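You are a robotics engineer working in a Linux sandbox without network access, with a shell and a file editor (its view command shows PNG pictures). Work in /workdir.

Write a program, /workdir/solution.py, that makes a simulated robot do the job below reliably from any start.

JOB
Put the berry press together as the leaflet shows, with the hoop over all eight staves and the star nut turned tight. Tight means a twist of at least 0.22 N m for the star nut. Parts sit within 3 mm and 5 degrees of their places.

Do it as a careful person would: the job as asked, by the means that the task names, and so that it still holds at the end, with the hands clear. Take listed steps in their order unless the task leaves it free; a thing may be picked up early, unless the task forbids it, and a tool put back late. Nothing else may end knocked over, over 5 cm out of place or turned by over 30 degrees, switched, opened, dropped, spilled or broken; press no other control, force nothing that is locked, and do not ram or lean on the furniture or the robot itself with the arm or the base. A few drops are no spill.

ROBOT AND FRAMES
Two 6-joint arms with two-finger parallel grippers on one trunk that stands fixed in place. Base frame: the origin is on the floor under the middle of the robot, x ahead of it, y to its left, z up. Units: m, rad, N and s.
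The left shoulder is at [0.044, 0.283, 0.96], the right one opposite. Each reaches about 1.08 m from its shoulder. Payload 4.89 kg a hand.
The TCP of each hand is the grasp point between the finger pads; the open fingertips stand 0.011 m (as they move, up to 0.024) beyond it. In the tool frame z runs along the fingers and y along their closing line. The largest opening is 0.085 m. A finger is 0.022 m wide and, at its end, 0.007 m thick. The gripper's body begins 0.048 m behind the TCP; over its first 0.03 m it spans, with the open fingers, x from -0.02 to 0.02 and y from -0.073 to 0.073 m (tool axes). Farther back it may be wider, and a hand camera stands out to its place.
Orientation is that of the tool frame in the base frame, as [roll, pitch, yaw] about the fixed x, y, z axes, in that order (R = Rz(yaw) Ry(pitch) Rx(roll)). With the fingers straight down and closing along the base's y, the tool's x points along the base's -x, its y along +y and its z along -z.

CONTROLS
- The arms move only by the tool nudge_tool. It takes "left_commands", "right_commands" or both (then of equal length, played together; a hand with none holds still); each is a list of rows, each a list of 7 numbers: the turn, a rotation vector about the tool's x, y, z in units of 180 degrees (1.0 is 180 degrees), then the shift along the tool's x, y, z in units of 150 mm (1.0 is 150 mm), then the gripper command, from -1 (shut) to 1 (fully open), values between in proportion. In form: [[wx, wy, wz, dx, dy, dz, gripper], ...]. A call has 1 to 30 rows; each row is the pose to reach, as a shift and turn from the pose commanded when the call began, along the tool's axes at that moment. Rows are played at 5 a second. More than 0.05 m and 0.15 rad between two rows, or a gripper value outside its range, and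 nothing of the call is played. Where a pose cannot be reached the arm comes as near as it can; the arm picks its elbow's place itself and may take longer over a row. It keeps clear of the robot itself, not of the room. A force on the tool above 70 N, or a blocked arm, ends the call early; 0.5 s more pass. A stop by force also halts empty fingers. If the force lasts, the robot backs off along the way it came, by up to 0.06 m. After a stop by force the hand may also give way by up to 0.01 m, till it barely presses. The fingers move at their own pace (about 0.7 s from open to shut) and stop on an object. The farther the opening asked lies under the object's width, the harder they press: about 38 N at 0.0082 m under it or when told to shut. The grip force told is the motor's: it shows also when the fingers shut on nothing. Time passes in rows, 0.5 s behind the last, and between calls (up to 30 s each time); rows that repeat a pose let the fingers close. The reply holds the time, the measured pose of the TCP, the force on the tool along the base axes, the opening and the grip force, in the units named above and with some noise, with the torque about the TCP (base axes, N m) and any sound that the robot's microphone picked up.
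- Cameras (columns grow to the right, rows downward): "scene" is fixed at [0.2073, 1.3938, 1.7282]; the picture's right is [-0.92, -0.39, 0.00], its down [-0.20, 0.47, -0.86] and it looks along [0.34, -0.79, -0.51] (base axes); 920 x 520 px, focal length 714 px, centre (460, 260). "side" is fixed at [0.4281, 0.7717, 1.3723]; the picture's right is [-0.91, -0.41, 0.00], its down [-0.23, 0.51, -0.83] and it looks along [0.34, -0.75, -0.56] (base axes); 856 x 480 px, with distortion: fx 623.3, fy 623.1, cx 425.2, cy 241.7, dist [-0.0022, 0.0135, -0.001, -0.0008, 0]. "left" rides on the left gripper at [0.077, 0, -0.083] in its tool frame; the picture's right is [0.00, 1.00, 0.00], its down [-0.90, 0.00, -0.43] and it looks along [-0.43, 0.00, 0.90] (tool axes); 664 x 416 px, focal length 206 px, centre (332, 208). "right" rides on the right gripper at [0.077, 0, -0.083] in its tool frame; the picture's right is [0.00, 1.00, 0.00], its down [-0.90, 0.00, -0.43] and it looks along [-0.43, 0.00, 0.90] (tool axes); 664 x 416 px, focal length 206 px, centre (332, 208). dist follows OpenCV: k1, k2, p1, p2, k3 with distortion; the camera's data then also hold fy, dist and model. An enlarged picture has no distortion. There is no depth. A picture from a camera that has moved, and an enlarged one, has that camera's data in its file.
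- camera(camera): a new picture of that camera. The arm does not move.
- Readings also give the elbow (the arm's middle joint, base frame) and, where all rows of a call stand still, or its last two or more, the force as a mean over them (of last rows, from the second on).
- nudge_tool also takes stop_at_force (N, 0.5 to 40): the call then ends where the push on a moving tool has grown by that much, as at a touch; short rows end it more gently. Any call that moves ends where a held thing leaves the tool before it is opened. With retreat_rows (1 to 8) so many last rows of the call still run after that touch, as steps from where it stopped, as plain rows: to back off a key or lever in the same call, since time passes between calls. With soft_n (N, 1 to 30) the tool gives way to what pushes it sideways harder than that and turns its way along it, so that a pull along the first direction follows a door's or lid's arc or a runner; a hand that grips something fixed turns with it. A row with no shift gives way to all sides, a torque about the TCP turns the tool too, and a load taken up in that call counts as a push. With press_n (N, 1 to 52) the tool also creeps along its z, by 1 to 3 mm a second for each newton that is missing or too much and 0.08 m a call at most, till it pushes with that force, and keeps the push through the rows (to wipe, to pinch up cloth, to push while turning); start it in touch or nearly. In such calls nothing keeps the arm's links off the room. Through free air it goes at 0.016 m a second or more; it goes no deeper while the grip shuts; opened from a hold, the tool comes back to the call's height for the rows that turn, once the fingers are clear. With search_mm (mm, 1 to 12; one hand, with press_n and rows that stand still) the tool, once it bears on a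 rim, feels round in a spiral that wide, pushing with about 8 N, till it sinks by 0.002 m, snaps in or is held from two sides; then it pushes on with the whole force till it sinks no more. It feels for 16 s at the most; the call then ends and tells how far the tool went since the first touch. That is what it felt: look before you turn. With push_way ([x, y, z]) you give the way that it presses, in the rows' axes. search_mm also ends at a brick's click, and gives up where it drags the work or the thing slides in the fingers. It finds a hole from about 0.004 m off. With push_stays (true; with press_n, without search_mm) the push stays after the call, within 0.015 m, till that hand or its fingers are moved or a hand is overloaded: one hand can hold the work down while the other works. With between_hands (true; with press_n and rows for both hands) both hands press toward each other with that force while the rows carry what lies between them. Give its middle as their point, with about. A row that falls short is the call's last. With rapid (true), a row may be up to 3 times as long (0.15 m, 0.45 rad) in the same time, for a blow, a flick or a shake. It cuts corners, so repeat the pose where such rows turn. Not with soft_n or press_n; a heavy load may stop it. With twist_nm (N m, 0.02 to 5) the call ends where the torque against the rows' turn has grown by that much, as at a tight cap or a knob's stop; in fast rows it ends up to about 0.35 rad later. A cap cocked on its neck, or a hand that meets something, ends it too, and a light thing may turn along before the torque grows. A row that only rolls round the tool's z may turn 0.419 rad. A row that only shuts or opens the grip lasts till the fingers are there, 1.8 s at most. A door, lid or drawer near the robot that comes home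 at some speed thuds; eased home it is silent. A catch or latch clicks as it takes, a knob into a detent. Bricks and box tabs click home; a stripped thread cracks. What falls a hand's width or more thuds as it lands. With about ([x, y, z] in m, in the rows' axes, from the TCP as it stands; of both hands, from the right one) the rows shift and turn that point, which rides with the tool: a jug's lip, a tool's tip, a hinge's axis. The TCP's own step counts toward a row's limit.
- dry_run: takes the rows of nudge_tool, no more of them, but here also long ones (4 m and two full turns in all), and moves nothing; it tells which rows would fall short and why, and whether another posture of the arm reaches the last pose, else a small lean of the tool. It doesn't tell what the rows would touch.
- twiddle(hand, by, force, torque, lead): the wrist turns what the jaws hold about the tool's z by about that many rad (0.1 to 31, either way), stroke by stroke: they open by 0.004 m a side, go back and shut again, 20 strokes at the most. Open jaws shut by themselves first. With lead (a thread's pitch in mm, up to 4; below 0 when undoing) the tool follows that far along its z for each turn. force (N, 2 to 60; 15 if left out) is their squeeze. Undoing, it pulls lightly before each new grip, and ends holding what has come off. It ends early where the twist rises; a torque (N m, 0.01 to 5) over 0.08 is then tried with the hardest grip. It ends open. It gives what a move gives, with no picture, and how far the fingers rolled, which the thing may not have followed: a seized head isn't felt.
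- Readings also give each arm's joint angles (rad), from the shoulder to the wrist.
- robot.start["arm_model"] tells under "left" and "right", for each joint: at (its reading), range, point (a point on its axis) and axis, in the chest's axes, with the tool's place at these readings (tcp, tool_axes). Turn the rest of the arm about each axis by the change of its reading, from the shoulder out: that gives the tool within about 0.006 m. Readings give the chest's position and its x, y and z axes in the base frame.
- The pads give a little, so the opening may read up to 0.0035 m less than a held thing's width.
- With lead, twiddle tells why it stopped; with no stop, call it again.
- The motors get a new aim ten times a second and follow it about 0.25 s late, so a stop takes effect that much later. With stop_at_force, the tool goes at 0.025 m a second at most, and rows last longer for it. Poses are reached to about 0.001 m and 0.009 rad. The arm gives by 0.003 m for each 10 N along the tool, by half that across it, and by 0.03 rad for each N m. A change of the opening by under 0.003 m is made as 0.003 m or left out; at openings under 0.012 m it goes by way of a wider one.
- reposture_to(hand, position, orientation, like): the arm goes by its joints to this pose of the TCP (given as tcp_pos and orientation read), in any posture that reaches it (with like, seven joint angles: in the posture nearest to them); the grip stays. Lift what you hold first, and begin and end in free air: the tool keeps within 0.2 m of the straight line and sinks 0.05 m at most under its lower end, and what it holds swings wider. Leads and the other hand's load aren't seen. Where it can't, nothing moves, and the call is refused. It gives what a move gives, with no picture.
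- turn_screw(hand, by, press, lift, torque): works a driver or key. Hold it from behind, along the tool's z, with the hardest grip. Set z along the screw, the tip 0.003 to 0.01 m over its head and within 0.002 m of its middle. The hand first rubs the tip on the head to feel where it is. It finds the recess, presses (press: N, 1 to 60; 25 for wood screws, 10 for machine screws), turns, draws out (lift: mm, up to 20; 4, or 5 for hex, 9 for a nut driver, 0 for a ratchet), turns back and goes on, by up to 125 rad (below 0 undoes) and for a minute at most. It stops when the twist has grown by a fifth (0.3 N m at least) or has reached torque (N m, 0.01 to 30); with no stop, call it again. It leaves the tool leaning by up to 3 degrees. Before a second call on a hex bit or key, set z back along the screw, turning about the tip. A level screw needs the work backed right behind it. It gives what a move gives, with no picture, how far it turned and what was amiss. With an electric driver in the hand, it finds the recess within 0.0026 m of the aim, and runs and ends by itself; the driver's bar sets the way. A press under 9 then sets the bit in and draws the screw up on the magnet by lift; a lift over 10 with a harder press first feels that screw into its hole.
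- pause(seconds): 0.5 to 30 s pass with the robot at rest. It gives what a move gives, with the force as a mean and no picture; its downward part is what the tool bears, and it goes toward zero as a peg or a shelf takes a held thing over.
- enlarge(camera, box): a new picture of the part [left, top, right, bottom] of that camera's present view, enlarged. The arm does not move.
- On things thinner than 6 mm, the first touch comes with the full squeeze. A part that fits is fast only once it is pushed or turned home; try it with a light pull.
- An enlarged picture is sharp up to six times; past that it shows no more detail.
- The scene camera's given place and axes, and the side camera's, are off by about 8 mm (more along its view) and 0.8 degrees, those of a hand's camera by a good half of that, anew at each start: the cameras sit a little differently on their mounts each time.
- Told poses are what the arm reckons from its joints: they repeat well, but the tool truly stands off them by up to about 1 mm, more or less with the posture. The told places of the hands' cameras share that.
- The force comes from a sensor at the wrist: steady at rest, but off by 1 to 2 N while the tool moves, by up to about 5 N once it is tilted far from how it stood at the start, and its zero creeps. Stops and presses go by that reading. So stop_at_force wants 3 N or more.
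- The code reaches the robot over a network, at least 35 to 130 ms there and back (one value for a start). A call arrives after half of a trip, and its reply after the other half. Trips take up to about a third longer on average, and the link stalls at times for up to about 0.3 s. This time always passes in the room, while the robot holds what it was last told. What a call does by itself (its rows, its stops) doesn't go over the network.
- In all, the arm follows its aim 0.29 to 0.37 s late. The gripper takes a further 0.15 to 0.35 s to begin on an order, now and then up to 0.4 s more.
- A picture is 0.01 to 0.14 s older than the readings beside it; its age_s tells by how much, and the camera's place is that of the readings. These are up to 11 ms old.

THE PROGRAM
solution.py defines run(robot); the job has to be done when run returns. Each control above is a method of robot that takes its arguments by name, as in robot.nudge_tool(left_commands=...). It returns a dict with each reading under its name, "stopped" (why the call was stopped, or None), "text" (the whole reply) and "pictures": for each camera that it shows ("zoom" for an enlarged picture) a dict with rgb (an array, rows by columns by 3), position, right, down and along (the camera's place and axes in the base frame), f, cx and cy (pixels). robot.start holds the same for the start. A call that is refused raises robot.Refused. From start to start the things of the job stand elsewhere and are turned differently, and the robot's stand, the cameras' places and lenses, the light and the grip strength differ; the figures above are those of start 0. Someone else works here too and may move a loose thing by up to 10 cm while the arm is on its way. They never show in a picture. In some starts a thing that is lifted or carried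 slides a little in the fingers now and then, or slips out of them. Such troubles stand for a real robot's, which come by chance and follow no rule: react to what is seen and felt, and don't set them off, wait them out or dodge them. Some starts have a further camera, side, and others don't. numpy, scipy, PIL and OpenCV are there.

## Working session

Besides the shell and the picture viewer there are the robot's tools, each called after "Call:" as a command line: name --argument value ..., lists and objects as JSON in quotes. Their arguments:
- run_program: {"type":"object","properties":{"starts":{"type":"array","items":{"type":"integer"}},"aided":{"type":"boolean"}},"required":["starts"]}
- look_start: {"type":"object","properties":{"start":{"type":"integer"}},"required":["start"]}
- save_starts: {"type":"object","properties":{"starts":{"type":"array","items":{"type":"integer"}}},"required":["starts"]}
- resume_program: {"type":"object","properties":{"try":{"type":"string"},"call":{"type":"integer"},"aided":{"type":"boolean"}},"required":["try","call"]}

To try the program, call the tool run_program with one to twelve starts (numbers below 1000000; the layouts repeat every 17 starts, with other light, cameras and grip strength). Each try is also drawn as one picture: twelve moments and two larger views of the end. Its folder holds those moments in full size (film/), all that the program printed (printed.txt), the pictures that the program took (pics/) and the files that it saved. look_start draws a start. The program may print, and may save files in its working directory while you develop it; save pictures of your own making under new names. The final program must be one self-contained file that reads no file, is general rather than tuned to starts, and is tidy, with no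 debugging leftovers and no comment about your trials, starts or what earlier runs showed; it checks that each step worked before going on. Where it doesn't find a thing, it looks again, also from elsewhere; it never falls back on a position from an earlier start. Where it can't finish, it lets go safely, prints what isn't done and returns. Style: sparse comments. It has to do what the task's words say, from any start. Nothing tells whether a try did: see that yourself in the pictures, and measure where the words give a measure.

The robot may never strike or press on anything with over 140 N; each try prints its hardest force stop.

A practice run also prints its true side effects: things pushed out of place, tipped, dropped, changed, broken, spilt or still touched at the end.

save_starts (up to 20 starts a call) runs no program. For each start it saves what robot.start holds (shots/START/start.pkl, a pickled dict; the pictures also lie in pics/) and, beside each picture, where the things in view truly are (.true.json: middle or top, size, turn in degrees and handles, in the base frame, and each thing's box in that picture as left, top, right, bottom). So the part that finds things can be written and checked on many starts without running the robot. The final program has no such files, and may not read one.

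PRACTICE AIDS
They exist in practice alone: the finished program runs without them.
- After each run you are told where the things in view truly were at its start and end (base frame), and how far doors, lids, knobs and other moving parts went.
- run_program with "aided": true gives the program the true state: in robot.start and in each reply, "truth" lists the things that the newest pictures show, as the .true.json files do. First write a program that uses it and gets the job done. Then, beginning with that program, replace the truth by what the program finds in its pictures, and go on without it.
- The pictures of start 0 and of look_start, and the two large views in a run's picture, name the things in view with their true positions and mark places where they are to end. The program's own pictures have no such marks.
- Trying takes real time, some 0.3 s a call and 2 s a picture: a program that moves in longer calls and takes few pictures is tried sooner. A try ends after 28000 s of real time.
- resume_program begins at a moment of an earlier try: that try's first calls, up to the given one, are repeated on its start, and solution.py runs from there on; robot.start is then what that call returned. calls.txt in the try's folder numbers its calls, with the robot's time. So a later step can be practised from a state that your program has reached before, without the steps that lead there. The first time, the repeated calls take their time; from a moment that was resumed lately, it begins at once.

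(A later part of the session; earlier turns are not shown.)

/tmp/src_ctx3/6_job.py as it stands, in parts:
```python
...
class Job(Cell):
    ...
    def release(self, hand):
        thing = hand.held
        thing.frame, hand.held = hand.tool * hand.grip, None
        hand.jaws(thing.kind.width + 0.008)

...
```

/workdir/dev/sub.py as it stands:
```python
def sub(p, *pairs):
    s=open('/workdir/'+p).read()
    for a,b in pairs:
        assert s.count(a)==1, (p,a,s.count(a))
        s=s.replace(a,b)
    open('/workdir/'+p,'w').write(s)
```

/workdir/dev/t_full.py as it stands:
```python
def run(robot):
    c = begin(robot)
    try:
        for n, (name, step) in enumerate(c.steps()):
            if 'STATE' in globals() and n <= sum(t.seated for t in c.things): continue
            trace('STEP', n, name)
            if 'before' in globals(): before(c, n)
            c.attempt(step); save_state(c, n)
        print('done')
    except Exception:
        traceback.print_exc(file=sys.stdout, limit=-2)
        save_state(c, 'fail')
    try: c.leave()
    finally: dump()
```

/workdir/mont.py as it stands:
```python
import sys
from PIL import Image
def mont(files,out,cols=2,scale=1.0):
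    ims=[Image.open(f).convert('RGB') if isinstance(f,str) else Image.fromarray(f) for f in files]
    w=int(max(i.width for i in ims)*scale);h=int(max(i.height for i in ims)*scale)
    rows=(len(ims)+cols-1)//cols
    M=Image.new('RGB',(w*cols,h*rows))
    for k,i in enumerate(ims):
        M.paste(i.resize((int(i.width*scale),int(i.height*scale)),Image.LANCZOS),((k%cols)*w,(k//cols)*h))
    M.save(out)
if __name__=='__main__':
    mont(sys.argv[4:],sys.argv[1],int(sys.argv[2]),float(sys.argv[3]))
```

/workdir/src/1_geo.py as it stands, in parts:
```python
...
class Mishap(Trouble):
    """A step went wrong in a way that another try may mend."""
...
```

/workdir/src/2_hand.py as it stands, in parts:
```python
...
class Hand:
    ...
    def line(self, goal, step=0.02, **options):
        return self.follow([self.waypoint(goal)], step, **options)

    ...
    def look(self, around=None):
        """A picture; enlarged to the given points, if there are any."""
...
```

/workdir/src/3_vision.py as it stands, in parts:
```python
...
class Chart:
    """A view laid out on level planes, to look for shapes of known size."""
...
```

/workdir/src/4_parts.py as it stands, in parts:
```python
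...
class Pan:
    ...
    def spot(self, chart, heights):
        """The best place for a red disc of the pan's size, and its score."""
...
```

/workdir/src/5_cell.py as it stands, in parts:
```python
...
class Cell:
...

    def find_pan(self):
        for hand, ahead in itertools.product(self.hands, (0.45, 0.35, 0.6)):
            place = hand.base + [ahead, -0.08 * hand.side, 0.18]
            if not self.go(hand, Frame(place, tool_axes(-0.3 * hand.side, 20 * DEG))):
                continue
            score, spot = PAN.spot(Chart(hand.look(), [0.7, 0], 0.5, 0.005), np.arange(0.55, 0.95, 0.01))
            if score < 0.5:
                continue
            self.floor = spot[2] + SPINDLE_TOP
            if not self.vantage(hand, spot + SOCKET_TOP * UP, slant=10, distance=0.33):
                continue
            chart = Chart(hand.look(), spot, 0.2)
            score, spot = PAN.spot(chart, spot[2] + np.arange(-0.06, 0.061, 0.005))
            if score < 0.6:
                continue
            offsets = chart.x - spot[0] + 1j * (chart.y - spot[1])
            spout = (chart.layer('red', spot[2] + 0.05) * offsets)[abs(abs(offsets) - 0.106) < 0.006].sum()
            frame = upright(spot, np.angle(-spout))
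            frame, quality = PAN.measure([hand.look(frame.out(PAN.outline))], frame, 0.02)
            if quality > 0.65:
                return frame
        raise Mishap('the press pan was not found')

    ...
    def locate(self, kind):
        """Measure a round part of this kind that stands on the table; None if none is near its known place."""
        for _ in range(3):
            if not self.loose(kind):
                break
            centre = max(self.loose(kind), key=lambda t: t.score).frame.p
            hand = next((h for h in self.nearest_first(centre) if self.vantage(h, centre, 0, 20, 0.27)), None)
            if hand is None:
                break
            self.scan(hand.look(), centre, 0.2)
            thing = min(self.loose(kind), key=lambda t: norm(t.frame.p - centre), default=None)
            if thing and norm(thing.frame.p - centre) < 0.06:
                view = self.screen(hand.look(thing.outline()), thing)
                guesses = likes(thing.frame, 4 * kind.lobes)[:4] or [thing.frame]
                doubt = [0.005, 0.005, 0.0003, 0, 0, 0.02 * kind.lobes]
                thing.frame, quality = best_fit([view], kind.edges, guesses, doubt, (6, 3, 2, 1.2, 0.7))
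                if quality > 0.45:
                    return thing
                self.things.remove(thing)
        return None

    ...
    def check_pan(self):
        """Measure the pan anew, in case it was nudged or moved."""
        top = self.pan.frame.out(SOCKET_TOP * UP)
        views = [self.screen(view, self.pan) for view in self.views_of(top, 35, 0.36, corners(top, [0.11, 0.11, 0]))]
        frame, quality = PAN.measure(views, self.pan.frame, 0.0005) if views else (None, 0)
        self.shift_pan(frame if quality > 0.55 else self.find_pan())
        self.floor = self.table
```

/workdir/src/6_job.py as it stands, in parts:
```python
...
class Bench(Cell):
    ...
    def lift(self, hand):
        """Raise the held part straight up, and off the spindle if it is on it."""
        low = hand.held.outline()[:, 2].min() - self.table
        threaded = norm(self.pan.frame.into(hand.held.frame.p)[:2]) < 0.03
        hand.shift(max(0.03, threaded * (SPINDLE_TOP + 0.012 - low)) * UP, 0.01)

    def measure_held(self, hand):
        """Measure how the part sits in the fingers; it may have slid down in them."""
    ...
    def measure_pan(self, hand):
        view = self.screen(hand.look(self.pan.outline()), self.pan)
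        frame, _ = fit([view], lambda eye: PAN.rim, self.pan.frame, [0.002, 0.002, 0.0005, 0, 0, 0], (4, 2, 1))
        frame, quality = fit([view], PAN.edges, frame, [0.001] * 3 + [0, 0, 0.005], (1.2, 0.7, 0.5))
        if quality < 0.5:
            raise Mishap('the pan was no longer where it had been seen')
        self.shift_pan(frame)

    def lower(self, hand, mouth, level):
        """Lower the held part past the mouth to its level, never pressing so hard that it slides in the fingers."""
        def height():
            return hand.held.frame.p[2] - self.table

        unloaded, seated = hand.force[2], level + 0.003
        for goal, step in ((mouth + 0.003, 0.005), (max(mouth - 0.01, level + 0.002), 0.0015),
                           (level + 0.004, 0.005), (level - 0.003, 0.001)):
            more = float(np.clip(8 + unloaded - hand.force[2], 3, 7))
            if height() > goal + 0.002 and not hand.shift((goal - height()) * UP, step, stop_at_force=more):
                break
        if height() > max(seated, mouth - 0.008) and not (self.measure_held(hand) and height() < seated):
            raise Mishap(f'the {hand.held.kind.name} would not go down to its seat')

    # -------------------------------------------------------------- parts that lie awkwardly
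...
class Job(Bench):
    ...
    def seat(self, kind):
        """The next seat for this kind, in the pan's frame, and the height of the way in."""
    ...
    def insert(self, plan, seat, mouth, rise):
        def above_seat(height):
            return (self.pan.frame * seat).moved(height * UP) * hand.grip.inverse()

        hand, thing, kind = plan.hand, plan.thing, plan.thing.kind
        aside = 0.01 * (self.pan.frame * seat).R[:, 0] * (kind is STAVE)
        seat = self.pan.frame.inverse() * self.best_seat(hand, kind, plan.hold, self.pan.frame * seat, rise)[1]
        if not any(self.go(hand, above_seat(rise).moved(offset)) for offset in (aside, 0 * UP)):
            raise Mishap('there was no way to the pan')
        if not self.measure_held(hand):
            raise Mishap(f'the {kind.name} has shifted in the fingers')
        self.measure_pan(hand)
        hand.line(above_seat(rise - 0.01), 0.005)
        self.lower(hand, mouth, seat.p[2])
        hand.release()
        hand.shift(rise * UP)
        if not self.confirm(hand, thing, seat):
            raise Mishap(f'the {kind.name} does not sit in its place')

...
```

```bash
cd /workdir && cat src/3_vision.py
```

```text
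# ------------------------------------------------------------------ vision

# An edge sample is a row: point, tangent, inward direction, kind of contrast.
BRIGHTER, REDDER, ANY = 0, 1, 2
CONTRAST = np.array([[1, 1, 1], [2, -1, -1], [0, 0, 0]], np.float32)


def segment(a, b, inward, contrast, count):
    a, b = np.array(a, float), np.array(b, float)
    t = (np.arange(count)[:, None] + 1) / (count + 1)
    return np.c_[a + (b - a) * t, np.tile(np.r_[(b - a) / norm(b - a), inward, contrast], (count, 1))]


def circle(radius, z, inward, contrast, count=60, first=0.0, last=2 * np.pi):
    angle = np.linspace(first, last, count, endpoint=False)
    c, s, o = np.cos(angle), np.sin(angle), np.zeros(count)
    return np.c_[radius * c, radius * s, o + z, -s, c, o, inward * c, inward * s, o, o + contrast]


def placed(edges, frame):
    return np.c_[frame.out(edges[:, :3]), edges[:, 3:6] @ frame.R.T, edges[:, 6:9] @ frame.R.T, edges[:, 9]]


def corners(centre, half):
    return np.asarray(centre) + np.array(list(itertools.product((-1, 1), repeat=3))) * half


class View:
    """A picture of a hand's camera, with the pose of the hand that took it."""

    def __init__(self, picture, hand):
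        self.hand, self.tool, self.width = hand, hand.tool, hand.width
        self.f, self.centre = picture['f'], np.array([picture['cx'], picture['cy']])
        self.rgb = cv2.GaussianBlur(picture['rgb'].astype(np.float32), (0, 0), 0.7)
        self.size = np.array(self.rgb.shape[1::-1])
        self.classes, self.screens = None, []

    @property
    def camera(self):
        return self.tool * self.hand.mount

    def pixels(self, points, camera=None):
        q = (camera or self.camera).into(points)
        return q[..., :2] / np.maximum(q[..., 2:], 1e-3) * self.f + self.centre

    def sample(self, image, uv, outside=cv2.BORDER_REPLICATE):
        uv = (uv - 0.5).clip(-9, 9999).astype(np.float32)
        return cv2.remap(image, uv[..., 0], uv[..., 1], cv2.INTER_LINEAR, borderMode=outside)

    def shows(self, points):
        """Which points are in the picture, and not behind the fingers or the screens (frame, boxes)."""
        uv = self.pixels(points)
        shown = (uv > 3).all(1) & (uv < self.size - 3).all(1)
        for frame, boxes in [(self.tool, gripper_boxes(self.width)), *self.screens]:
            eye = frame.into(self.camera.p)
            ray = frame.into(points) - eye
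            hits = (boxes[:, :, None] - eye) / np.where(abs(ray) < 1e-9, 1e-9, ray)
            enter, leave = hits.min(1).max(2), hits.max(1).min(2)
            shown &= ~((enter < leave) & (enter < 1) & (leave > 0)).any(0)
        return shown

    def rays(self):
        """The directions through every fourth pixel."""
        rows, columns = np.mgrid[2:self.size[1]:4, 2:self.size[0]:4]
        rays = np.stack([columns - self.centre[0], rows - self.centre[1], np.full(rows.shape, self.f)], -1)
        return (rays / np.linalg.norm(rays, axis=-1, keepdims=True)) @ self.camera.R.T

    def full_size(self, coarse):
        return cv2.resize(coarse.astype(np.float32), tuple(self.size.tolist()))

    def unhidden(self):
        """A mask of the pixels that the fingers leave free."""
        rays = self.rays()
        free = self.shows(self.camera.p + 0.25 * rays.reshape(-1, 3)).reshape(rays.shape[:2])
        return cv2.erode(self.full_size(free), np.ones((3, 3)))

    def colour(self, name):
        """A mask of the pixels of this colour, judged against the table's teal."""
        if self.classes is None:
            log = np.log(self.rgb + 4)
            a, b, light = log[..., 0] - log[..., 1], log[..., 2] - log[..., 1], log[..., 1]
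            teal = (a < -0.19) & (abs(b) < 0.25) & (light > 3.7)
            if teal.mean() > 0.03:
                self.hand.teal = [float(np.median(c[teal])) for c in (a, b, light)]
            a, b, light = (c - t for c, t in zip((a, b, light), self.hand.teal))
            hue, chroma = np.arctan2(b, a - 0.33) / DEG, np.hypot(a - 0.33, b)
            self.classes = {
                'table': (abs(a) < 0.16) & (abs(b) < 0.13),
                'red': (chroma > 0.2) & (hue > -28) & (hue < 25),
                'wood': (chroma > 0.17) & (hue > -64) & (hue <= -28),
                'brass': (chroma > 0.3) & (hue > -125) & (hue <= -64),
                'pale': (chroma < 0.16) & (light > -0.3),
                'black': (chroma < 0.17) & (light <= -0.3)}
        return self.classes[name].astype(np.float32)

    def share(self, name, points):
        """How much of what shows at these points has this colour."""
        points = points[self.shows(points)]
        if len(points) < 3:
            return np.nan
        return float(self.sample(self.colour(name), self.pixels(points)[None]).mean())

    def edges_near(self, edges, reach):
        """For edge samples: the nearest strong edge, its normal, and a weight."""
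        uv = self.pixels(edges[:, :3])
        along = self.pixels(edges[:, :3] + 1e-4 * edges[:, 3:6]) - uv
        along /= np.linalg.norm(along, axis=1)[:, None] + 1e-9
        normal = along[:, ::-1] * [-1, 1]
        normal[((self.pixels(edges[:, :3] + 1e-4 * edges[:, 6:9]) - uv) * normal).sum(1) < 0] *= -1
        steps = np.arange(-reach - 1.5, reach + 1.51, 0.5)
        profile = sum(self.sample(self.rgb, (uv + k * along)[:, None] + steps[:, None] * normal[:, None])
                      for k in (-2, -1, 0, 1, 2)) / 5
        slope, steps = profile[:, 2:] - profile[:, :-2], steps[1:-1]
        kind = edges[:, 9].astype(int)
        edge = np.where((kind == ANY)[:, None], 1.7 * np.linalg.norm(slope, axis=2),
                        (slope * CONTRAST[kind][:, None]).sum(2))
        inner = edge[:, 1:-1]
        peak = (inner >= edge[:, :-2]) & (inner > edge[:, 2:]) & (inner > 5)
        score = peak * np.sqrt(inner.clip(0)) * np.exp(-0.5 * (steps[1:-1] / reach) ** 2)
        row, best = np.arange(len(edges)), score.argmax(1) + 1
        a, b, c = (edge[row, best + k] for k in (-1, 0, 1))
        offset = steps[best] + (0.25 * (a - c) / np.minimum(a - 2 * b + c, -1e-6)).clip(-0.5, 0.5)
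        return uv + offset[:, None] * normal, normal, peak.any(1) * (b / 15).clip(0, 1)


def fit(views, model, frame, doubt, reaches=(3, 2, 1.2, 0.7, 0.5), calibrate=False, pivot=np.zeros(3),
        strict=False):
    """Fit model(eye in the thing's frame) -> edges to the views.

    doubt is the prior spread of the shifts and turns along the thing's own axes (about pivot),
    reaches (mm) how far edges are sought in each round. With calibrate, the camera's
    mount is fitted too. Returns the pose and the share of edges that agree with it;
    with strict, faint edges count for less in that share.
    """
    hand, first = views[0].hand, frame
    spread = np.r_[doubt, [0.005] * 3 + [0.012] * 3 if calibrate else np.zeros(6)]
    free = np.flatnonzero(spread)
    x = np.zeros(12)
    x[6:] = np.r_[CAMERA.into(hand.mount.p), rotvec(CAMERA.R.T @ hand.mount.R)]

    def poses(x):
        return first * Frame(x[:3]).turned(x[3:6], pivot + x[:3]), CAMERA * Frame(x[6:9], turn(x[9:]))

    for reach in reaches:
        matches = []
        for view in views:
            edges = model(frame.into(view.camera.p))
            edges = edges[view.shows(frame.out(edges[:, :3]))]
            if len(edges) >= 12:
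                scale = view.f * MM / np.median(view.camera.into(frame.out(edges[:, :3]))[:, 2])
                found = view.edges_near(placed(edges, frame), max(reach * scale, 2))
                matches.append((view, edges[:, :3], scale, *found))
        if not matches:
            return frame, 0.0

        def misses(x):
            pose, mount = poses(x)
            return np.concatenate([((view.pixels(pose.out(points), view.tool * mount) - uv) * normal).sum(1) / scale
                                   for view, points, scale, uv, normal, _ in matches])

        strength = np.concatenate([m[5] for m in matches])
        for _ in range(5):
            miss = misses(x)
            slopes = np.array([(misses(x + 1e-5 * np.eye(12)[k]) - miss) / 1e-5 for k in free]).T
            weight = strength / (1 + (miss / (reach / 3)) ** 2) / 0.5 ** 2
            x[free] -= np.linalg.solve(slopes.T @ (slopes * weight[:, None]) + np.diag(spread[free] ** -2),
                                       slopes.T @ (weight * miss) + x[free] / spread[free] ** 2)
        frame, mount = poses(x)
        if calibrate:
            hand.mount = mount
    return frame, float(np.mean((abs(misses(x)) < 0.5) * (strength if strict else strength > 0)))


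def best_fit(views, model, guesses, doubt, reaches, **options):
    """The best fit from several guesses; the first is kept unless another is clearly better."""
    fits = [fit(views, model, guess, doubt, reaches, **options) for guess in guesses]
    return fits[np.argmax([quality + 0.03 * (k == 0) for k, (_, quality) in enumerate(fits)])]


class Chart:
    """A view laid out on level planes, to look for shapes of known size."""

    def __init__(self, view, centre, half, cell=0.002):
        self.view, self.cell, self.free = view, cell, view.unhidden()
        steps = [c + np.arange(-half, half, cell) for c in centre[:2]]
        self.x, self.y = np.meshgrid(*steps, indexing='ij')

    def layer(self, colour, z):
        """The colour's mask (or, for None, what the view shows) on the plane at this height."""
        points = np.stack([self.x, self.y, np.full(self.x.shape, z)], -1)
        mask = self.free if colour is None else self.free * self.view.colour(colour)
        steep = np.hypot(self.x - self.view.camera.p[0], self.y - self.view.camera.p[1]) < 2.2 * (
            self.view.camera.p[2] - z)
        return steep * self.view.sample(mask, self.view.pixels(points), cv2.BORDER_CONSTANT)

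    def offsets(self, size):
        steps = np.arange(-int(size / self.cell) - 1, int(size / self.cell) + 2) * self.cell
        return np.meshgrid(steps, steps, indexing='ij')

    def mean(self, layer, shape):
        return cv2.filter2D(layer, -1, (shape / shape.sum()).astype(np.float32), borderType=cv2.BORDER_CONSTANT)

    def ring(self, layer, inner, outer):
        radius = np.hypot(*self.offsets(outer))
        return self.mean(layer, (radius >= inner) & (radius <= outer))

    def patch(self, layer, yaw, half_x, half_y, ahead=0.0, left=0.0):
        x, y = self.offsets(np.hypot(half_x + abs(ahead), half_y + abs(left)))
        c, s = np.cos(yaw), np.sin(yaw)
        inside = np.minimum(half_x - abs(c * x + s * y - ahead), half_y - abs(c * y - s * x - left))
        return self.mean(layer, (inside / self.cell + 0.5).clip(0, 1))

    def index(self, x, y):
        return abs(self.x[:, 0] - x).argmin(), abs(self.y[0] - y).argmin()

    def peaks(self, score, least, apart, most=4):
        found, score = [], cv2.GaussianBlur(score, (0, 0), 0.8)
        while len(found) < most and score.max() > least:
            at = np.unravel_index(score.argmax(), score.shape)
            near = np.hypot(self.x - self.x[at], self.y - self.y[at]) < apart
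            top = near & (score > score[at] - 0.02)
            found.append((float(score[at]), self.x[top].mean(), self.y[top].mean()))
            score[near] = 0
        return found


class Evidence:
    """What views show of a part's colour that the known things do not account for."""

    def __init__(self, views, kind, pan, blocks, alike):
        """blocks: all the known things; alike: those among them of the part's colour."""
        self.kind, self.pan, self.table, self.maps = kind, pan, pan.p[2], []
        self.middle, self.skin, self.solids = kind.height / 2 * UP, kind.skin(), [level_block(self.table), *blocks]
        for view in views:
            rays = view.rays()
            depth = np.full(rays.shape[:2] + (1,), 0.05)
            for _ in range(25):
                ends = np.concatenate([view.camera.p + depth * rays, 0 * depth], -1)[..., None, :]
                gap = clearance(ends, self.solids)
                depth += gap[..., None]
            known, same = (view.full_size(cv2.dilate(np.float32(clearance(ends, group) < gap + 0.001), None))
                           for group in (blocks, alike))
            own, bare = view.colour(kind.colour), view.colour('table')
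            counted, surely_bare = known.copy(), cv2.findNonZero(cv2.erode(bare, None, iterations=2))
            if surely_bare is not None:
                cv2.fillConvexPoly(counted, cv2.convexHull(surely_bare), 1)
            value = own * (1 - 0.95 * same) - (1 - own) * np.maximum(bare, 0.7 * known)
            value = cv2.GaussianBlur(value * counted * view.unhidden(), (0, 0), 0.004 * view.f)
            self.maps.append((view, value, view.full_size(depth)))

    def at(self, points):
        """For each view: the evidence at the points, and the directions to its camera."""
        for view, value, depth in self.maps:
            uv, ray = view.pixels(points), view.camera.p - points
            far = np.linalg.norm(ray, axis=-1)
            in_front = far < view.sample(depth, uv) + 0.006
            yield view.sample(value, uv, cv2.BORDER_CONSTANT) * in_front, ray / far[..., None]

    def spots(self, centre, half):
        """The likeliest places above the table, the best first."""
        steps = np.arange(-half, half, 0.006)
        grid = np.stack(np.meshgrid(centre[0] + steps, centre[1] + steps,
                                    self.table + np.arange(0.003, 0.22, 0.006)), -1)
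        values = [value for value, _ in self.at(grid.reshape(len(steps), -1, 3))]
        volume = (np.mean(values, 0) + np.min(values, 0)).clip(0).reshape(grid.shape[:3])
        volume, found = gaussian_filter(volume, 2.5, mode='nearest'), []
        while len(found) < 3 and volume.max() > 0.1:
            found.append(grid.reshape(-1, 3)[volume.argmax()])
            volume[np.linalg.norm(grid - found[-1], axis=-1) < 0.08] = 0
        return found

    def support(self, middles, axes):
        """How far the views bear out the part in these poses; about 1 if it shows in full."""
        points = np.einsum('nij,mj->nmi', axes, self.skin[:, :3] - self.middle) + middles[:, None]
        normals = np.einsum('nij,mj->nmi', axes, self.skin[:, 3:])
        area = np.mean([(value * (normals * ray).sum(-1).clip(0)).sum(1) for value, ray in self.at(points)], 0)
        in_pan = np.linalg.norm(self.pan.into(points)[..., :2], axis=-1) < SOCKET_RADIUS
        low = (points[..., 2] - PAN_FLOOR * in_pan).min(1) - self.table
        return 4 * area / np.linalg.norm(self.skin[:, 3:], axis=1).sum() + np.minimum(50 * low, -0.5 * low)

    def poses(self, spot, count=4000):
        """The best supported poses near the spot, by a random search that narrows down."""
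        dice = np.random.default_rng(0)
        middles = spot + dice.normal(0, 0.012 + 0.4 * abs(self.skin[:, :3] - self.middle).max(), (count, 3))
        turns = dice.normal(0, 1, (count, 4))
        # A third of the guesses stand upright on the table.
        turns[::3, :2], middles[::3, 2] = 0, self.table + self.middle[2]
        axes, tries = Rotation.from_quat(turns).as_matrix(), 1
        for keep, spread in zip((300, 200, 120, 80, 60, 40, 30, 30, 8), (10, 7, 5, 4, 3, 2, 1.5, 1, 0)):
            score = self.support(middles, axes)
            best = score.reshape(-1, tries).argmax(1) + np.arange(0, len(score), tries)
            best, tries = best[np.argsort(-score[best])[:keep]], count // keep
            noise = dice.normal(0, spread * MM, (keep * tries, 6))
            noise[::tries] = 0
            middles = middles[best].repeat(tries, 0) + noise[:, :3]
            axes = turn(noise[:, 3:] / 0.025) @ axes[best].repeat(tries, 0)
        poses = [Frame(p - R @ self.middle, R) for p, R in zip(middles[::tries], axes[::tries])]
        return poses + [flipped(pose, self.kind) for pose in poses]

    def measure(self, guesses):
        """Fit the edges from each guess: the best pose, or None if it does not convince."""
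        doubt = [0.003] * 3 + [0.1, 0.1, 0.1 * (self.kind.symmetry < 36)]
        frames, qualities = zip(*(fit([view for view, *_ in self.maps], self.kind.edges, guess, doubt,
                                      (4, 2.5, 1.5, 1, 0.7), pivot=self.middle) for guess in guesses))
        skins = np.array([np.c_[frame.out(self.skin[:, :3]), np.zeros(len(self.skin))] for frame in frames])
        floating = (clearance(skins, self.solids) - 0.003).clip(0, 0.02)
        scores = qualities - 12 * floating + self.support(np.array([frame.out(self.middle) for frame in frames]),
                                                          np.array([frame.R for frame in frames]))
        best = scores.argmax()
        sunk = max(0.0, self.table - skins[best, :, 2].min())
        return frames[best].moved(sunk * UP) if qualities[best] > 0.4 and scores[best] > 0.75 else None
```

```bash
cd /workdir && grep -hE "fit measure \[[0-9]+, [0-9]+" runs/0{29,30,31,33}_*/trace.txt | awk 'NR%2==0' | sed -E 's/.* q ([0-9.]+) .*/\1/' | sort -n | tr '\n' ' '; echo; cat src/4_parts.py
```

```text
0.54 0.63 0.63 0.64 0.67 0.69 0.69 0.69 0.69 0.70 0.70 0.70 0.70 0.71 0.71 0.73 0.73 0.73 0.73 0.74 0.74 0.74 0.74 0.74 0.75 0.75 0.76 0.76 0.76 0.77 0.77 0.77 0.77 0.77 0.78 0.78 0.78 0.78 0.79 0.79 0.79 0.79 0.80 0.80 0.80 0.81 0.82 0.82 0.82 0.83 0.83 0.83 0.83 0.83 0.84 0.84 0.84 0.84 0.84 0.84 0.85 0.85 0.85 0.85 0.86 0.86 0.86 0.86 0.86 0.86 0.86 0.87 0.87 0.87 0.87 0.87 0.88 0.88 0.88 0.88 0.88 0.88 0.89 0.89 0.89 0.90 0.90 0.90 0.91 0.91 0.91 0.92 0.92 0.92 0.92 0.93 0.93 
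# ------------------------------------------------------------------ the parts

PAN_FLOOR, SOCKET_TOP, SPINDLE_TOP = 0.040, 0.058, 0.198
SOCKET_RADIUS, RACK_FLOOR, RACK_TOP = 0.0559, 0.005, 0.025


class Thing:
    """A part and where it is believed to be."""

    def __init__(self, kind, frame, score=1.0):
        self.kind, self.frame, self.score = kind, frame, score
        self.seated = self.lost = False

    def blocks(self):
        if self.lost:
            return []
        if self.frame.tilt < 5 * DEG:
            return self.kind.blocks(self.frame)
        return [Block(x, y, z + radius, radius)
                for (x, y, z), radius in zip(self.frame.out(self.kind.balls[:, :3]), self.kind.balls[:, 3])]

    def outline(self):
        return self.frame.out(self.kind.outline)


def likes(frame, symmetry):
    """The poses that a part of this symmetry cannot be told from."""
    return [frame * upright([0, 0, 0], 2 * np.pi * k / symmetry) for k in range(symmetry)]


def flipped(frame, kind):
    """The pose turned upside down about the part's widest tier."""
    return frame * Frame(2 * kind.waist * UP, np.diag([1, -1, -1]))


class Pan:
    """Its origin is on the table under the spindle; the spout points along -x."""

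    name, colour = 'press pan', 'red'

    def __init__(self):
        z = SOCKET_TOP
        socket = [segment([0.0641, -0.021, z], [0.0641, 0.021, z], [-1, 0, 0], BRIGHTER, 10),
                  segment([0.0601, -0.018, z], [0.0601, 0.018, z], [1, 0, 0], BRIGHTER, 10),
                  segment([0.0516, -0.013, z], [0.0516, 0.013, z], [-1, 0, 0], BRIGHTER, 7),
                  segment([0.0485, -0.013, z], [0.0485, 0.013, z], [1, 0, 0], BRIGHTER, 7)]
        for s in (-1, 1):
            socket += [segment([0.054, s * 0.02125, z], [0.064, s * 0.02125, z], [0, -s, 0], BRIGHTER, 3),
                       segment([0.051, s * 0.01815, z], [0.060, s * 0.01815, z], [0, s, 0], BRIGHTER, 3)]
        arc = (120, -165 * DEG, 165 * DEG)
        self.rim = circle(0.0895, 0.0542, -1, REDDER, *arc)
        self.walls = np.vstack([self.rim, circle(0.0864, 0.0542, 1, BRIGHTER, *arc)]
                               + [placed(np.vstack(socket), upright([0, 0, 0], k * np.pi / 4)) for k in range(8)])
        self.outline = circle(0.095, 0.054, 1, ANY, 16)[:, :3]

    def edges(self, eye):
        return self.walls

    def blocks(self, frame):
        x, y, z = frame.p
        bowl = [Block(x, y, z + PAN_FLOOR, 0.09), Block(x, y, z + SOCKET_TOP, 0.09, bore=0.048),
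                Block(*frame.out([-0.1, 0, 0])[:2], z + 0.054, 0.002, 0.012, 0.018, frame.yaw)]
        return [Block(x, y, z + 0.012, 0.077), Block(x, y, z + PAN_FLOOR, 0.045), Block(x, y, z + SPINDLE_TOP, 0.006),
                *(block._replace(bottom=z + 0.036) for block in bowl)]

    def spot(self, chart, heights):
        """The best place for a red disc of the pan's size, and its score."""
        best = (0.0, None)
        for z in heights:
            red = chart.layer('red', z + 0.054)
            score = chart.ring(red, 0.02, 0.088) - chart.ring(red, 0.092, 0.105)
            for value, x, y in chart.peaks(score, best[0], 0.15, 1):
                best = (value, np.array([x, y, z]))
        return best

    def measure(self, views, frame, height_doubt):
        """Fit the pan from a rough pose."""
        frame, _ = fit(views, lambda eye: self.rim, frame, [0.01, 0.01, height_doubt, 0, 0, 0], (10, 6, 3, 1.5))
        guesses = [upright(frame.p, frame.yaw + k * 5 * DEG) for k in sorted(range(-4, 5), key=abs)]
        return best_fit(views, self.edges, guesses, [0.002] * 3 + [0, 0, 0.05], (2, 1.2, 0.7))


class Stave:
    """Its origin is the middle of its foot; x runs through its thickness."""

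    name, colour, symmetry, reversible = 'oak stave', 'wood', 2, True
    half = np.array([0.004, 0.018, 0.045])
    radius, height, waist = 0.018, 0.090, 0.045
    width, play, level, lean = 0.008, 0.014, 0.082, 30 * DEG
    outline = corners(0.045 * UP, half + 0.004)
    boxes = outline[None, [0, -1]] * 0.5 + corners(0.045 * UP, half)[None, [0, -1]] * 0.5
    balls = np.array([(0, y, z, 0.005) for y in (-0.013, 0, 0.013) for z in np.linspace(0.005, 0.085, 9)])

    def edges(self, eye):
        middle, rounding, edges = self.half[2] * UP, 0.001, []
        for k, count in enumerate((7, 14, 24)):
            along = np.eye(3)[k]
            for signs in itertools.product((-1, 1), repeat=2):
                out = np.insert(signs, k, 0)
                facing = (out * (eye - middle) > self.half).sum()
                if facing:
                    core = middle + out * (self.half - rounding)
                    normal = out if facing == 2 else np.cross(along, eye - core)
                    point = core + rounding * np.sign(normal @ out) * normal / norm(normal)
                    edges.append(segment(point - along * self.half, point + along * self.half, -out, ANY, count))
        return np.vstack(edges)

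    def skin(self):
        """Patches of the surface: middle, and normal times area."""
        counts, patches = np.array([2, 6, 12]), []
        for cell in itertools.product(*map(range, counts)):
            middle = ((np.array(cell) * 2 + 1) / counts - 1) * self.half
            size = 2 * self.half / counts
            for k, sign in itertools.product(range(3), (-1, 1)):
                if sign * middle[k] + size[k] > self.half[k]:
                    out = sign * np.eye(3)[k]
                    patches.append(np.r_[middle + out * size / 2 + self.half * UP, out * size.prod() / size])
        return np.array(patches)

    def above_rack(self, eye):
        edges = self.edges(eye)
        return edges[edges[:, 2] > RACK_TOP + 0.005]

    def blocks(self, frame):
        x, y, z = frame.p
        return [Block(x, y, z + self.height, 0, 0.004, 0.018, frame.yaw)]

    def holds(self, lean):
        return [pinch(self.level * UP, tool_axes(np.pi / 2, lean), self.width)]

    def pinches(self):
        """All the ways to pinch it: point, closing line, width."""
        return [(z * UP, sign * np.eye(3)[k], 2 * self.half[k])
                for z in (0.012, 0.045, 0.078) for k in (0, 1) for sign in (-1, 1)]

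    def contains(self, points):
        return (abs(points - self.half * UP) < self.half).all(-1)

    def spots(self, charts, table):
        """Places where all charts show wood over a standing stave's whole height."""
        hull = np.mean([chart.layer('wood', table + z) for chart in charts
                        for z in np.linspace(0.03, 0.092, 6)], 0) ** 4
        chart, yaws = charts[0], np.arange(0, np.pi, 7.5 * DEG)
        scores = np.array([chart.patch(hull, yaw, 0.004, 0.018) * 1.5 - chart.patch(hull, yaw, 0.012, 0.026) * 1.5
                           for yaw in yaws])
        return [upright([x, y, table + RACK_FLOOR], yaws[scores.argmax(0)[chart.index(x, y)]])
                for _, x, y in chart.peaks(scores.max(0), 0.25, 0.03, 8)]


class Disc:
    """A kind of round part. Its origin is the middle of its underside.

    tiers: (radius, bottom, top) from below; face: (inner, outer, height) of its widest top face;
    hold: (distance from the axis, height, width) of the pinch; hollow: (radius, depth) of a recess below.
    """

    def __init__(self, name, colour, tiers, bore, face, hold, lean, count=1, lobes=0, hollow=None):
        self.name, self.colour, self.count = name, colour, count
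        self.lobes, self.symmetry = lobes, lobes or 36
        self.tiers, self.face = np.array(tiers) * MM, np.array(face) * MM
        self.bore, self.hollow, self.lean = bore * MM, np.array(hollow or (bore, 0)) * MM, lean * DEG
        self.offset, self.level, self.width = np.array(hold) * MM
        self.play, self.rounding, self.reversible = 0.018, 0.001, len(tiers) == 1 and not self.offset
        self.spread = circle(self.face[:2].mean(), self.face[2], 1, ANY, 16)[:, :3]
        self.radius, self.height = self.tiers[:, 0].max(), self.tiers[-1, 2]
        self.waist = self.tiers[self.tiers[:, 0].argmax(), 1:].mean()
        self.outline = np.vstack([circle(radius + 0.004, z, 1, ANY, 12)[:, :3]
                                  for radius, *levels in self.tiers for z in levels])
        balls = []
        for radius, bottom, top in self.tiers:
            size = max(min(top - bottom, radius) / 2, 0.003)
            for z in np.linspace(bottom + size, top - size, max(1, int((top - bottom) / size / 2))):
                balls += [(*p, size) for p in circle(radius - size, z, 1, ANY, 8 + int(radius / 0.004))[:, :3]]
        self.balls = np.array(balls)
        self.boxes = np.array([[[-r * a, -r * b, bottom], [r * a, r * b, top]] for r, bottom, top in self.tiers
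                               for a, b in ((1, 0.4), (0.75, 0.75), (0.4, 1))])
        if self.offset:
            self.boxes = self.balls[:, None, :3] + self.balls[:, None, 3:] * [[-0.9], [0.9]]

    def edges(self, eye):
        way, away = np.arctan2(eye[1], eye[0]), np.hypot(*eye[:2])
        edges = [self.lip(eye, self.bore, self.height, -1, 1)]
        if eye[2] < 0:
            edges.append(self.lip(eye, self.hollow[0], 0, -1, -1))
        for radius, bottom, top in self.tiers:
            edges += [self.lip(eye, radius, top, 1, 1), self.lip(eye, radius, bottom, 1, -1)]
            if away > 1.5 * radius and top - bottom > 0.005:
                for normal in heading(way - np.arccos(radius / away)), heading(way + np.arccos(radius / away)):
                    edges.append(segment(radius * normal + (bottom + MM) * UP, radius * normal + (top - MM) * UP,
                                         -normal, ANY, int((top - bottom) / 0.001)))
        edges = np.vstack(edges)
        ray = eye - edges[:, :3]
        steps = np.arange(0.002, 0.08, 0.002)[:, None, None] * ray / np.linalg.norm(ray, axis=1)[:, None]
        edges = edges[~self.contains(edges[:, :3] + steps, 0.001).any(0)]
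        if self.lobes:
            x, y = edges[:, :2].T
            bump = np.sin(self.lobes * np.arctan2(y, x)).clip(0) * (np.hypot(x, y) > 0.9 * self.radius)
            edges[:, :2] *= 1 + 0.058 * bump[:, None]
        return edges

    def lip(self, eye, radius, z, outward, upward):
        """A rounded circular edge, where it is an outline or lies between two faces that show."""
        edges = circle(radius - outward * self.rounding, z - upward * self.rounding, -outward, ANY,
                       int(24 + radius / MM))
        side, ray = -edges[:, 6:9], eye - edges[:, :3]
        facing = np.c_[(side * ray).sum(1), upward * ray[:, 2]]
        normal = np.where((facing > 0).all(1)[:, None], 1.0, abs(facing[:, ::-1]))
        normal *= self.rounding / np.linalg.norm(normal, axis=1)[:, None]
        edges[:, :3] += normal[:, :1] * side + normal[:, 1:] * upward * UP
        return edges[(facing > 0).any(1)]

    def skin(self):
        """Patches of the surface: middle, and normal times area."""
        recess = [(self.bore, self.hollow[1]), self.hollow] if self.hollow[1] else []
        profile = np.array([*recess, (self.hollow[0], 0), *((r, z) for r, *levels in self.tiers for z in levels),
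                            (self.bore, self.height)])
        size, patches = self.radius / 4 if self.bore < 0.02 else 0.009, []
        for a, b in zip(profile, profile[1:]):
            rings = max(1, round(norm(b - a) / size * 1.5))
            for radius, z in a + (b - a) * (np.arange(rings)[:, None] + 0.5) / rings:
                ring = circle(radius, z, 1, ANY, int(2 * np.pi * radius / size) + 1)
                normal = (b - a)[1] * ring[:, 6:9] - (b - a)[0] * UP
                patches.append(np.c_[ring[:, :3], normal / rings * 2 * np.pi * radius / len(ring)])
        return np.vstack(patches)

    def blocks(self, frame):
        return [Block(*frame.p[:2], frame.p[2] + top, radius, bore=self.bore) for radius, _, top in self.tiers]

    def holds(self, lean):
        return [pinch(np.array([0, side, self.level]), tool_axes(0, lean), self.width)
                for side in {self.offset, -self.offset}]

    def pinches(self):
        """All the ways to pinch it: point, closing line, width."""
        found = []
        for (radius, bottom, top), k in itertools.product(self.tiers, range(12)):
            out, level = heading(k * 30 * DEG), (bottom + top) / 2 * UP
            if radius < 0.03:
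                found.append((level, out, 2 * radius))
            else:
                found += [(level + (radius - 0.01) * out, sign * UP, top - bottom) for sign in (-1, 1)]
            if self.offset:
                found += [(level + (inner + radius) / 2 * out, sign * out, radius - inner)
                          for inner in (self.bore, self.hollow[0]) for sign in (-1, 1)]
        return found

    def contains(self, points, inset=0.0):
        away, z = np.hypot(points[..., 0], points[..., 1]), points[..., 2]
        inner = np.where(z < self.hollow[1], self.hollow[0], self.bore)
        return (away > inner + inset) & np.any([(away < radius - inset) & (z > bottom) & (z < top - inset)
                                                for radius, bottom, top in self.tiers], 0)

    def spots(self, chart, table):
        """Where the chart shows something like this part standing on the table."""
        inner, outer, z = self.face
        own, known = chart.layer(self.colour, table + z), chart.layer(None, table + z)
        face = chart.ring(own, inner, outer - 0.001)
        around = (outer + 0.002, outer + 0.022)
        bare = chart.ring(chart.layer('table', table + z), *around) / (chart.ring(known, *around) + 0.05)
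        score = (face - chart.ring(own, outer + 0.002, outer + 0.009)) * (bare / 0.4).clip(0, 1)
        if self.bore > 0.02:
            score *= 1 - chart.ring(own, 0, inner - 0.005)
        return [(value, upright([x, y, table])) for value, x, y in chart.peaks(score, 0.4, 1.5 * outer)]


PAN, STAVE = Pan(), Stave()
DRAIN = Disc('drain plate', 'pale', [(47, 0, 3), (11.3, 3, 21.5)], 6.5, (14, 47, 3), (0, 21, 22), 40)
HOOP = Disc('hoop', 'pale', [(69.1, 0, 20)], 50.4, (51, 69, 20), (59.2, 16.5, 20), 30, hollow=(66.2, 17))
PLATE = Disc('pressing plate', 'red', [(47, 0, 10), (14, 10, 62)], 6.5, (0, 47, 10), (0, 55, 28), 30)
BLOCK = Disc('oak block', 'wood', [(24.85, 0, 20)], 6.5, (8, 25, 20), (0, 16.5, 50), 30, count=2)
COLLAR = Disc('thrust collar', 'brass', [(16.9, 0, 16)], 6.5, (8, 17, 16), (0, 16, 34), 25)
NUT = Disc('star nut', 'black', [(12, 0, 12), (25.4, 12, 24)], 6.6, (8, 25, 24), (0, 21, 52), 25, lobes=6)
DISCS = (DRAIN, HOOP, PLATE, BLOCK, COLLAR, NUT)


def rack_blocks(staves):
    """The rack's base and pockets, from the poses of the staves in it."""
    base = upright(np.mean([stave.p for stave in staves], 0), staves[0].yaw)
    half_x, half_y, _ = abs(base.into([stave.p for stave in staves])).max(0) + 0.028
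    return [Block(*base.p, 0, half_x, half_y, base.yaw)] + [
        Block(*stave.p[:2], stave.p[2] + RACK_TOP - RACK_FLOOR, 0.005, 0.004, 0.018, stave.yaw) for stave in staves]


def leaflet_blocks(chart, table):
    """The leaflet as steps, from the line where it stands on the table."""
    bare, pale = chart.layer('table', table), chart.layer('pale', table)
    best = (0.0, None)
    for yaw in np.arange(-40, 41, 2.5) * DEG:
        score = (chart.patch(bare - pale, yaw, 0.01, 0.21, -0.01) + 2 * chart.patch(pale - bare, yaw, 0.01, 0.21, 0.01)
                 + sum(chart.patch(bare, yaw, 0.01, 0.02, 0.0, side) for side in (-0.235, 0.235)) / 4)
        for value, x, y in chart.peaks(score, best[0], 0.1, 1):
            best = (value, upright([x, y, table], yaw))
    value, foot = best
    if value < 2:
        return []
    return [Block(*foot.out([0.1 + 0.025 * k, 0, 0])[:2], table + 0.047 * (k + 1), 0, 0.1, 0.215, foot.yaw)
            for k in range(6)]
```

```bash
cd /workdir && cat dev/off.py | head -40; python3 dev/off.py 033_start9 "[95,96,97,98,99,101,102,103,104]" 3 0.6
```

```text
import glob, pickle, sys, numpy as np, cv2
sys.path.insert(0,'/workdir')
from mont import mont
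exec(''.join(open(f).read() for f in sorted(glob.glob('/workdir/src/[0-9]*.py'))))
def f3(v,k=1e3): return np.round(np.asarray(v)*k,1).tolist()
class FH:
    def __init__(s,e): s.name=e['hand']; s.mount=Frame(*e['mount']); s.teal=e['teal']; s.held=None
def load(run):
    return pickle.load(open(f'/workdir/runs/{run}/log.pkl','rb'))
def rgb(e): return cv2.imdecode(np.frombuffer(e['jpg'],np.uint8),1)
def view(e,h=None):
    h=h or FH(e); h.tool=Frame(*e['tool']); h.width=e['width']
    return View(dict(rgb=rgb(e),f=e['f'],cx=e['cx'],cy=e['cy']),h)
def dots(im,uv,col=(0,255,0)):
    for u,v in uv: cv2.circle(im,(int((u-.5)*16),int((v-.5)*16)),10,col,-1,cv2.LINE_AA,4)
    return im
def show(L,ns,out='/tmp/m.png',cols=3,scale=.8,which=-1,over=True):
    ims=[]
    for n in ns:
        e=L[n]; im=rgb(e).copy()
        if e['fits'] and over:
            for f in ([e['fits'][which]] if which is not None else e['fits']): dots(im,f['uv'])
        cv2.putText(im,f"{n} {e['caller']} {[round(f['q'],2) for f in e['fits']][-4:]}",(4,16),0,.55,(255,255,0),1,cv2.LINE_AA)
        ims.append(cv2.resize(im,(664,int(im.shape[0]*664/im.shape[1])),interpolation=cv2.INTER_AREA))
    mont(ims,out,cols,scale)
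if __name__=='__main__':
    L=load(sys.argv[1]); ns=eval(sys.argv[2]); show(L,ns,cols=int(sys.argv[3]) if len(sys.argv)>3 else 3,scale=float(sys.argv[4]) if len(sys.argv)>4 else .8,over=len(sys.argv)<6)
```

View /tmp/m.png

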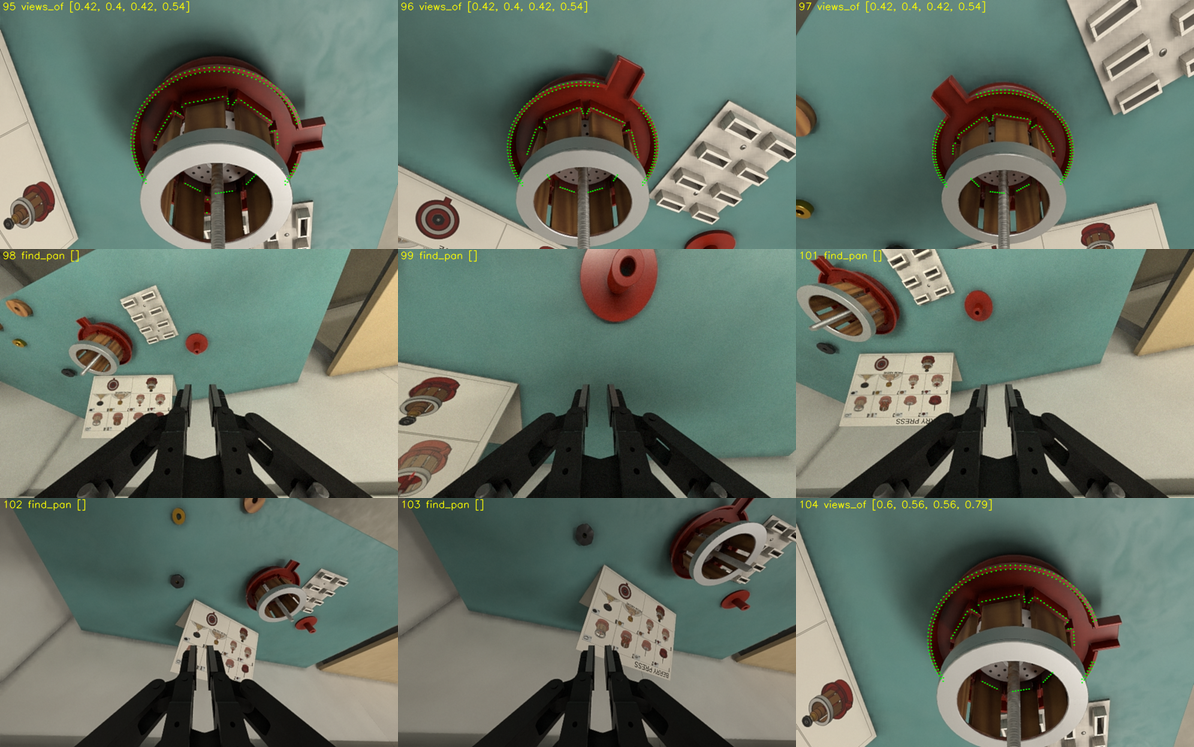

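```bash
cd /workdir && cp -r src /tmp/src_033 && python3 - <<'E'
import sys; sys.path.insert(0,'dev')
from sub import sub
sub('src/5_cell.py',
("""    def find_pan(self):
        for hand""", """    def find_pan(self):
        heights = [self.table] if self.pan else np.arange(0.55, 0.95, 0.01)
        for hand"""),
("PAN.spot(Chart(hand.look(), [0.7, 0], 0.5, 0.005), np.arange(0.55, 0.95, 0.01))", "PAN.spot(Chart(hand.look(), [0.7, 0], 0.5, 0.005), heights)"),
("frame if quality > 0.55 else self.find_pan()", "frame if quality > 0.45 else self.find_pan()"))
sub('src/6_job.py',
('''        """Lower the held part past the mouth to its level, never pressing so hard that it slides in the fingers."""''',
 '''        """Lower the held part to its level, too gently to slide it in the fingers; False if it sticks at the mouth."""'''),
("""        if height() > max(seated, mouth - 0.008) and not (self.measure_held(hand) and height() < seated):
            raise Mishap(f'the {hand.held.kind.name} would not go down to its seat')
""", """        return height() < max(seated, mouth - 0.008) or (self.measure_held(hand) and height() < seated)
"""),
("""        if not self.measure_held(hand):
            raise Mishap(f'the {kind.name} has shifted in the fingers')
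        self.measure_pan(hand)
        hand.line(above_seat(rise - 0.01), 0.005)
        self.lower(hand, mouth, seat.p[2])
        hand.release()
""", """        for _ in range(3):
            if not self.measure_held(hand):
                raise Mishap(f'the {kind.name} has shifted in the fingers')
            self.measure_pan(hand)
            hand.line(above_seat(rise - 0.01), 0.005)
            if self.lower(hand, mouth, seat.p[2]):
                break
            self.lift(hand)
        else:
            raise Mishap(f'the {kind.name} would not go down to its seat')
        hand.release()
"""))
E
awk 'length>120{print FILENAME": "FNR}' src/*.py; sed -n 70,140p dev/wrap.py; ./res.sh 033_start14 3 dev/t_full.py; cat runs/033_start14/calls.txt | sed -n 232,236p | cut -c1-120
```

```text
        h.span = d.get('span', 0); h.dice = np.random.default_rng(0); h.read(reply); c.hands.append(h)
    return c
TRACE = open('trace.txt', 'w')
def trace(*a): print(*a, file=TRACE); TRACE.flush()
_send = Hand.send
def _traced_send(self, frames, **o):
    try: ok = _send(self, frames, **o)
    except Mishap as m:
        trace(CALLS[0], self.name[0], 'MISHAP', m, 'at', f3(self.tool.p), self.stopped); raise
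    fr = sys._getframe(1); names = []
    while fr and len(names) < 2:
        if fr.f_code.co_name not in ('<genexpr>', 'follow', 'line', 'shift', 'travel', 'go', '<lambda>'): names.append(fr.f_code.co_name)
        fr = fr.f_back
    trace(CALLS[0], self.name[0], '/'.join(names[::-1]), 't', self.reply['time'], 'n', len(frames), 'at', f3(self.tool.p), 'err', f3(self.tool.p - frames[-1].p),
          np.round(rotvec(self.tool.R @ frames[-1].R.T) / DEG, 2).tolist(), 'F', self.force.tolist(), 'T', self.torque.tolist(), 'w', f3(self.width), {k: v for k, v in o.items() if k != 'push_way'} or '', self.stopped or '', '' if ok else 'NOT OK',
          ' | '.join(l for l in self.reply['text'].split('\n') if not l.startswith(('left', 'right', 'time', 'chest', 'truth', 'stopped'))))
    return ok
Hand.send = _traced_send
_fit2 = fit
def fit(views, model, frame, *a, **k):
    out, q = _fit2(views, model, frame, *a, **k)
    d = frame.inverse() * out
    if not sys._getframe(1).f_code.co_name.startswith(('<', 'best_fit')): trace('   fit', sys._getframe(1).f_code.co_name, [getattr(v, 'n', None) for v in views], 'q %.2f' % q, 'at', f3(out.p), 'moved', f3(d.p), np.round(rotvec(d.R) / DEG, 2).tolist())
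    return out, q
_best_fit = best_fit
def best_fit(views, model, guesses, *a, **k):
    out, q = _best_fit(views, model, guesses, *a, **k)
    d = guesses[0].inverse() * out
    trace('   fit', sys._getframe(1).f_code.co_name, [getattr(v, 'n', None) for v in views], 'q %.2f' % q, 'at', f3(out.p), 'moved', f3(d.p), np.round(rotvec(d.R) / DEG, 2).tolist())
    for v in views:
        if hasattr(v, 'n'): LOG[v.n]['fits'].sort(key=lambda f: np.allclose(f['out'][0], out.p, atol=1e-9))
    return out, q
_search = Job.search
def _traced_search(self, *a):
    t = _search(self, *a)
    trace('   FOUND', t.kind.name, f3(t.frame.out(t.kind.height / 2 * UP)), 'tilt', round(t.frame.tilt / DEG), 'pic', len(LOG) - 1); return t
Job.search = _traced_search
def _wrapped(name):
    inner = getattr(Job, name)
    def outer(self, thing, *a):
        SAVED[0] += 1; save_state(self, f'{name}{SAVED[0]}')
        ok = inner(self, thing, *a); trace('   RESCUE', name, SAVED[0], ok, *a); return ok
    setattr(Job, name, outer)
SAVED = [0]; _wrapped('stand_up'); _wrapped('push_out')
_gap = Job.nut_gap
def _traced_gap(self, *a):
    g = _gap(self, *a); trace('gap', f3(g)); return g
Job.nut_gap = _traced_gap
_tighten = Job.tighten
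def _traced_tighten(self, hand, idle, span, twists):
    _tighten(self, hand, idle, span, twists); trace('twists', hand.name, round(span / DEG), np.round(twists[-8:], 2).tolist())
Job.tighten = _traced_tighten
def begin(robot):
    robot = Counted(robot)
    return restore(robot, STATE) if 'STATE' in globals() else Job(robot)
'calls': 234
232 498.5 s nudge_tool
233 499.8 s nudge_tool
234 499.8 s enlarge
235 502.6 s nudge_tool
236 502.6 s enlarge
```

Call:
resume_program --try "033_start14" --call 234

```text
start 14: the program ran to its end; ended at 1431 s after 476 calls; force stops 0; side effects: none; picture: runs/034_start14/film.png
truly, at the start (base frame, m): oak stave middle [0.717, 0.29, 0.79], turned -90.0 degrees; oak stave middle [0.763, 0.29, 0.79], turned -90.0 degrees; oak stave middle [0.809, 0.29, 0.79], turned -90.0 degrees; oak stave middle [0.855, 0.29, 0.79], turned -90.0 degrees; oak stave middle [0.717, 0.22, 0.79], turned -90.0 degrees; oak stave middle [0.763, 0.22, 0.79], turned -90.0 degrees; oak stave middle [0.809, 0.22, 0.79], turned -90.0 degrees; oak stave middle [0.855, 0.22, 0.79], turned -90.0 degrees; drain plate middle [0.646, 0.209, 0.751], turned 94.0 degrees; basket hoop middle [0.862, -0.143, 0.75], turned -101.0 degrees; pressing plate middle [0.752, 0.422, 0.771], turned -153.0 degrees; oak block middle [0.654, -0.158, 0.75], turned 129.0 degrees; oak block middle [0.664, -0.294, 0.75], turned -25.0 degrees; thrust collar middle [0.73, -0.171, 0.748], turned -97.0 degrees; star nut middle [0.79, -0.284, 0.752], turned 169.0 degrees; press pan middle [0.805, 0.05, 0.839], turned -90.0 degrees
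truly, at the end (base frame, m): oak stave middle [0.872, 0.05, 0.825], turned -90.0 degrees; oak stave middle [0.856, 0.01, 0.825], turned -135.0 degrees; oak stave middle [0.816, -0.006, 0.825], turned 0.0 degrees; oak stave middle [0.855, 0.09, 0.825], turned -45.0 degrees; oak stave middle [0.776, 0.01, 0.825], turned -45.0 degrees; oak stave middle [0.816, 0.106, 0.825], turned 0.0 degrees; oak stave middle [0.776, 0.089, 0.825], turned 45.0 degrees; oak stave middle [0.76, 0.05, 0.825], turned -90.0 degrees; drain plate middle [0.815, 0.05, 0.791], turned 89.0 degrees; basket hoop middle [0.816, 0.05, 0.864], turned -92.0 degrees; pressing plate middle [0.816, 0.05, 0.833], turned -179.0 degrees; oak block middle [0.816, 0.05, 0.874], turned 139.0 degrees; oak block middle [0.816, 0.049, 0.894], turned -6.0 degrees; thrust collar middle [0.815, 0.05, 0.912], turned -86.0 degrees; star nut middle [0.816, 0.05, 0.932], turned -90.0 degrees
the oak stave slipped out of the fingers; trying again
the star nut slipped out of the fingers; trying again
done
```

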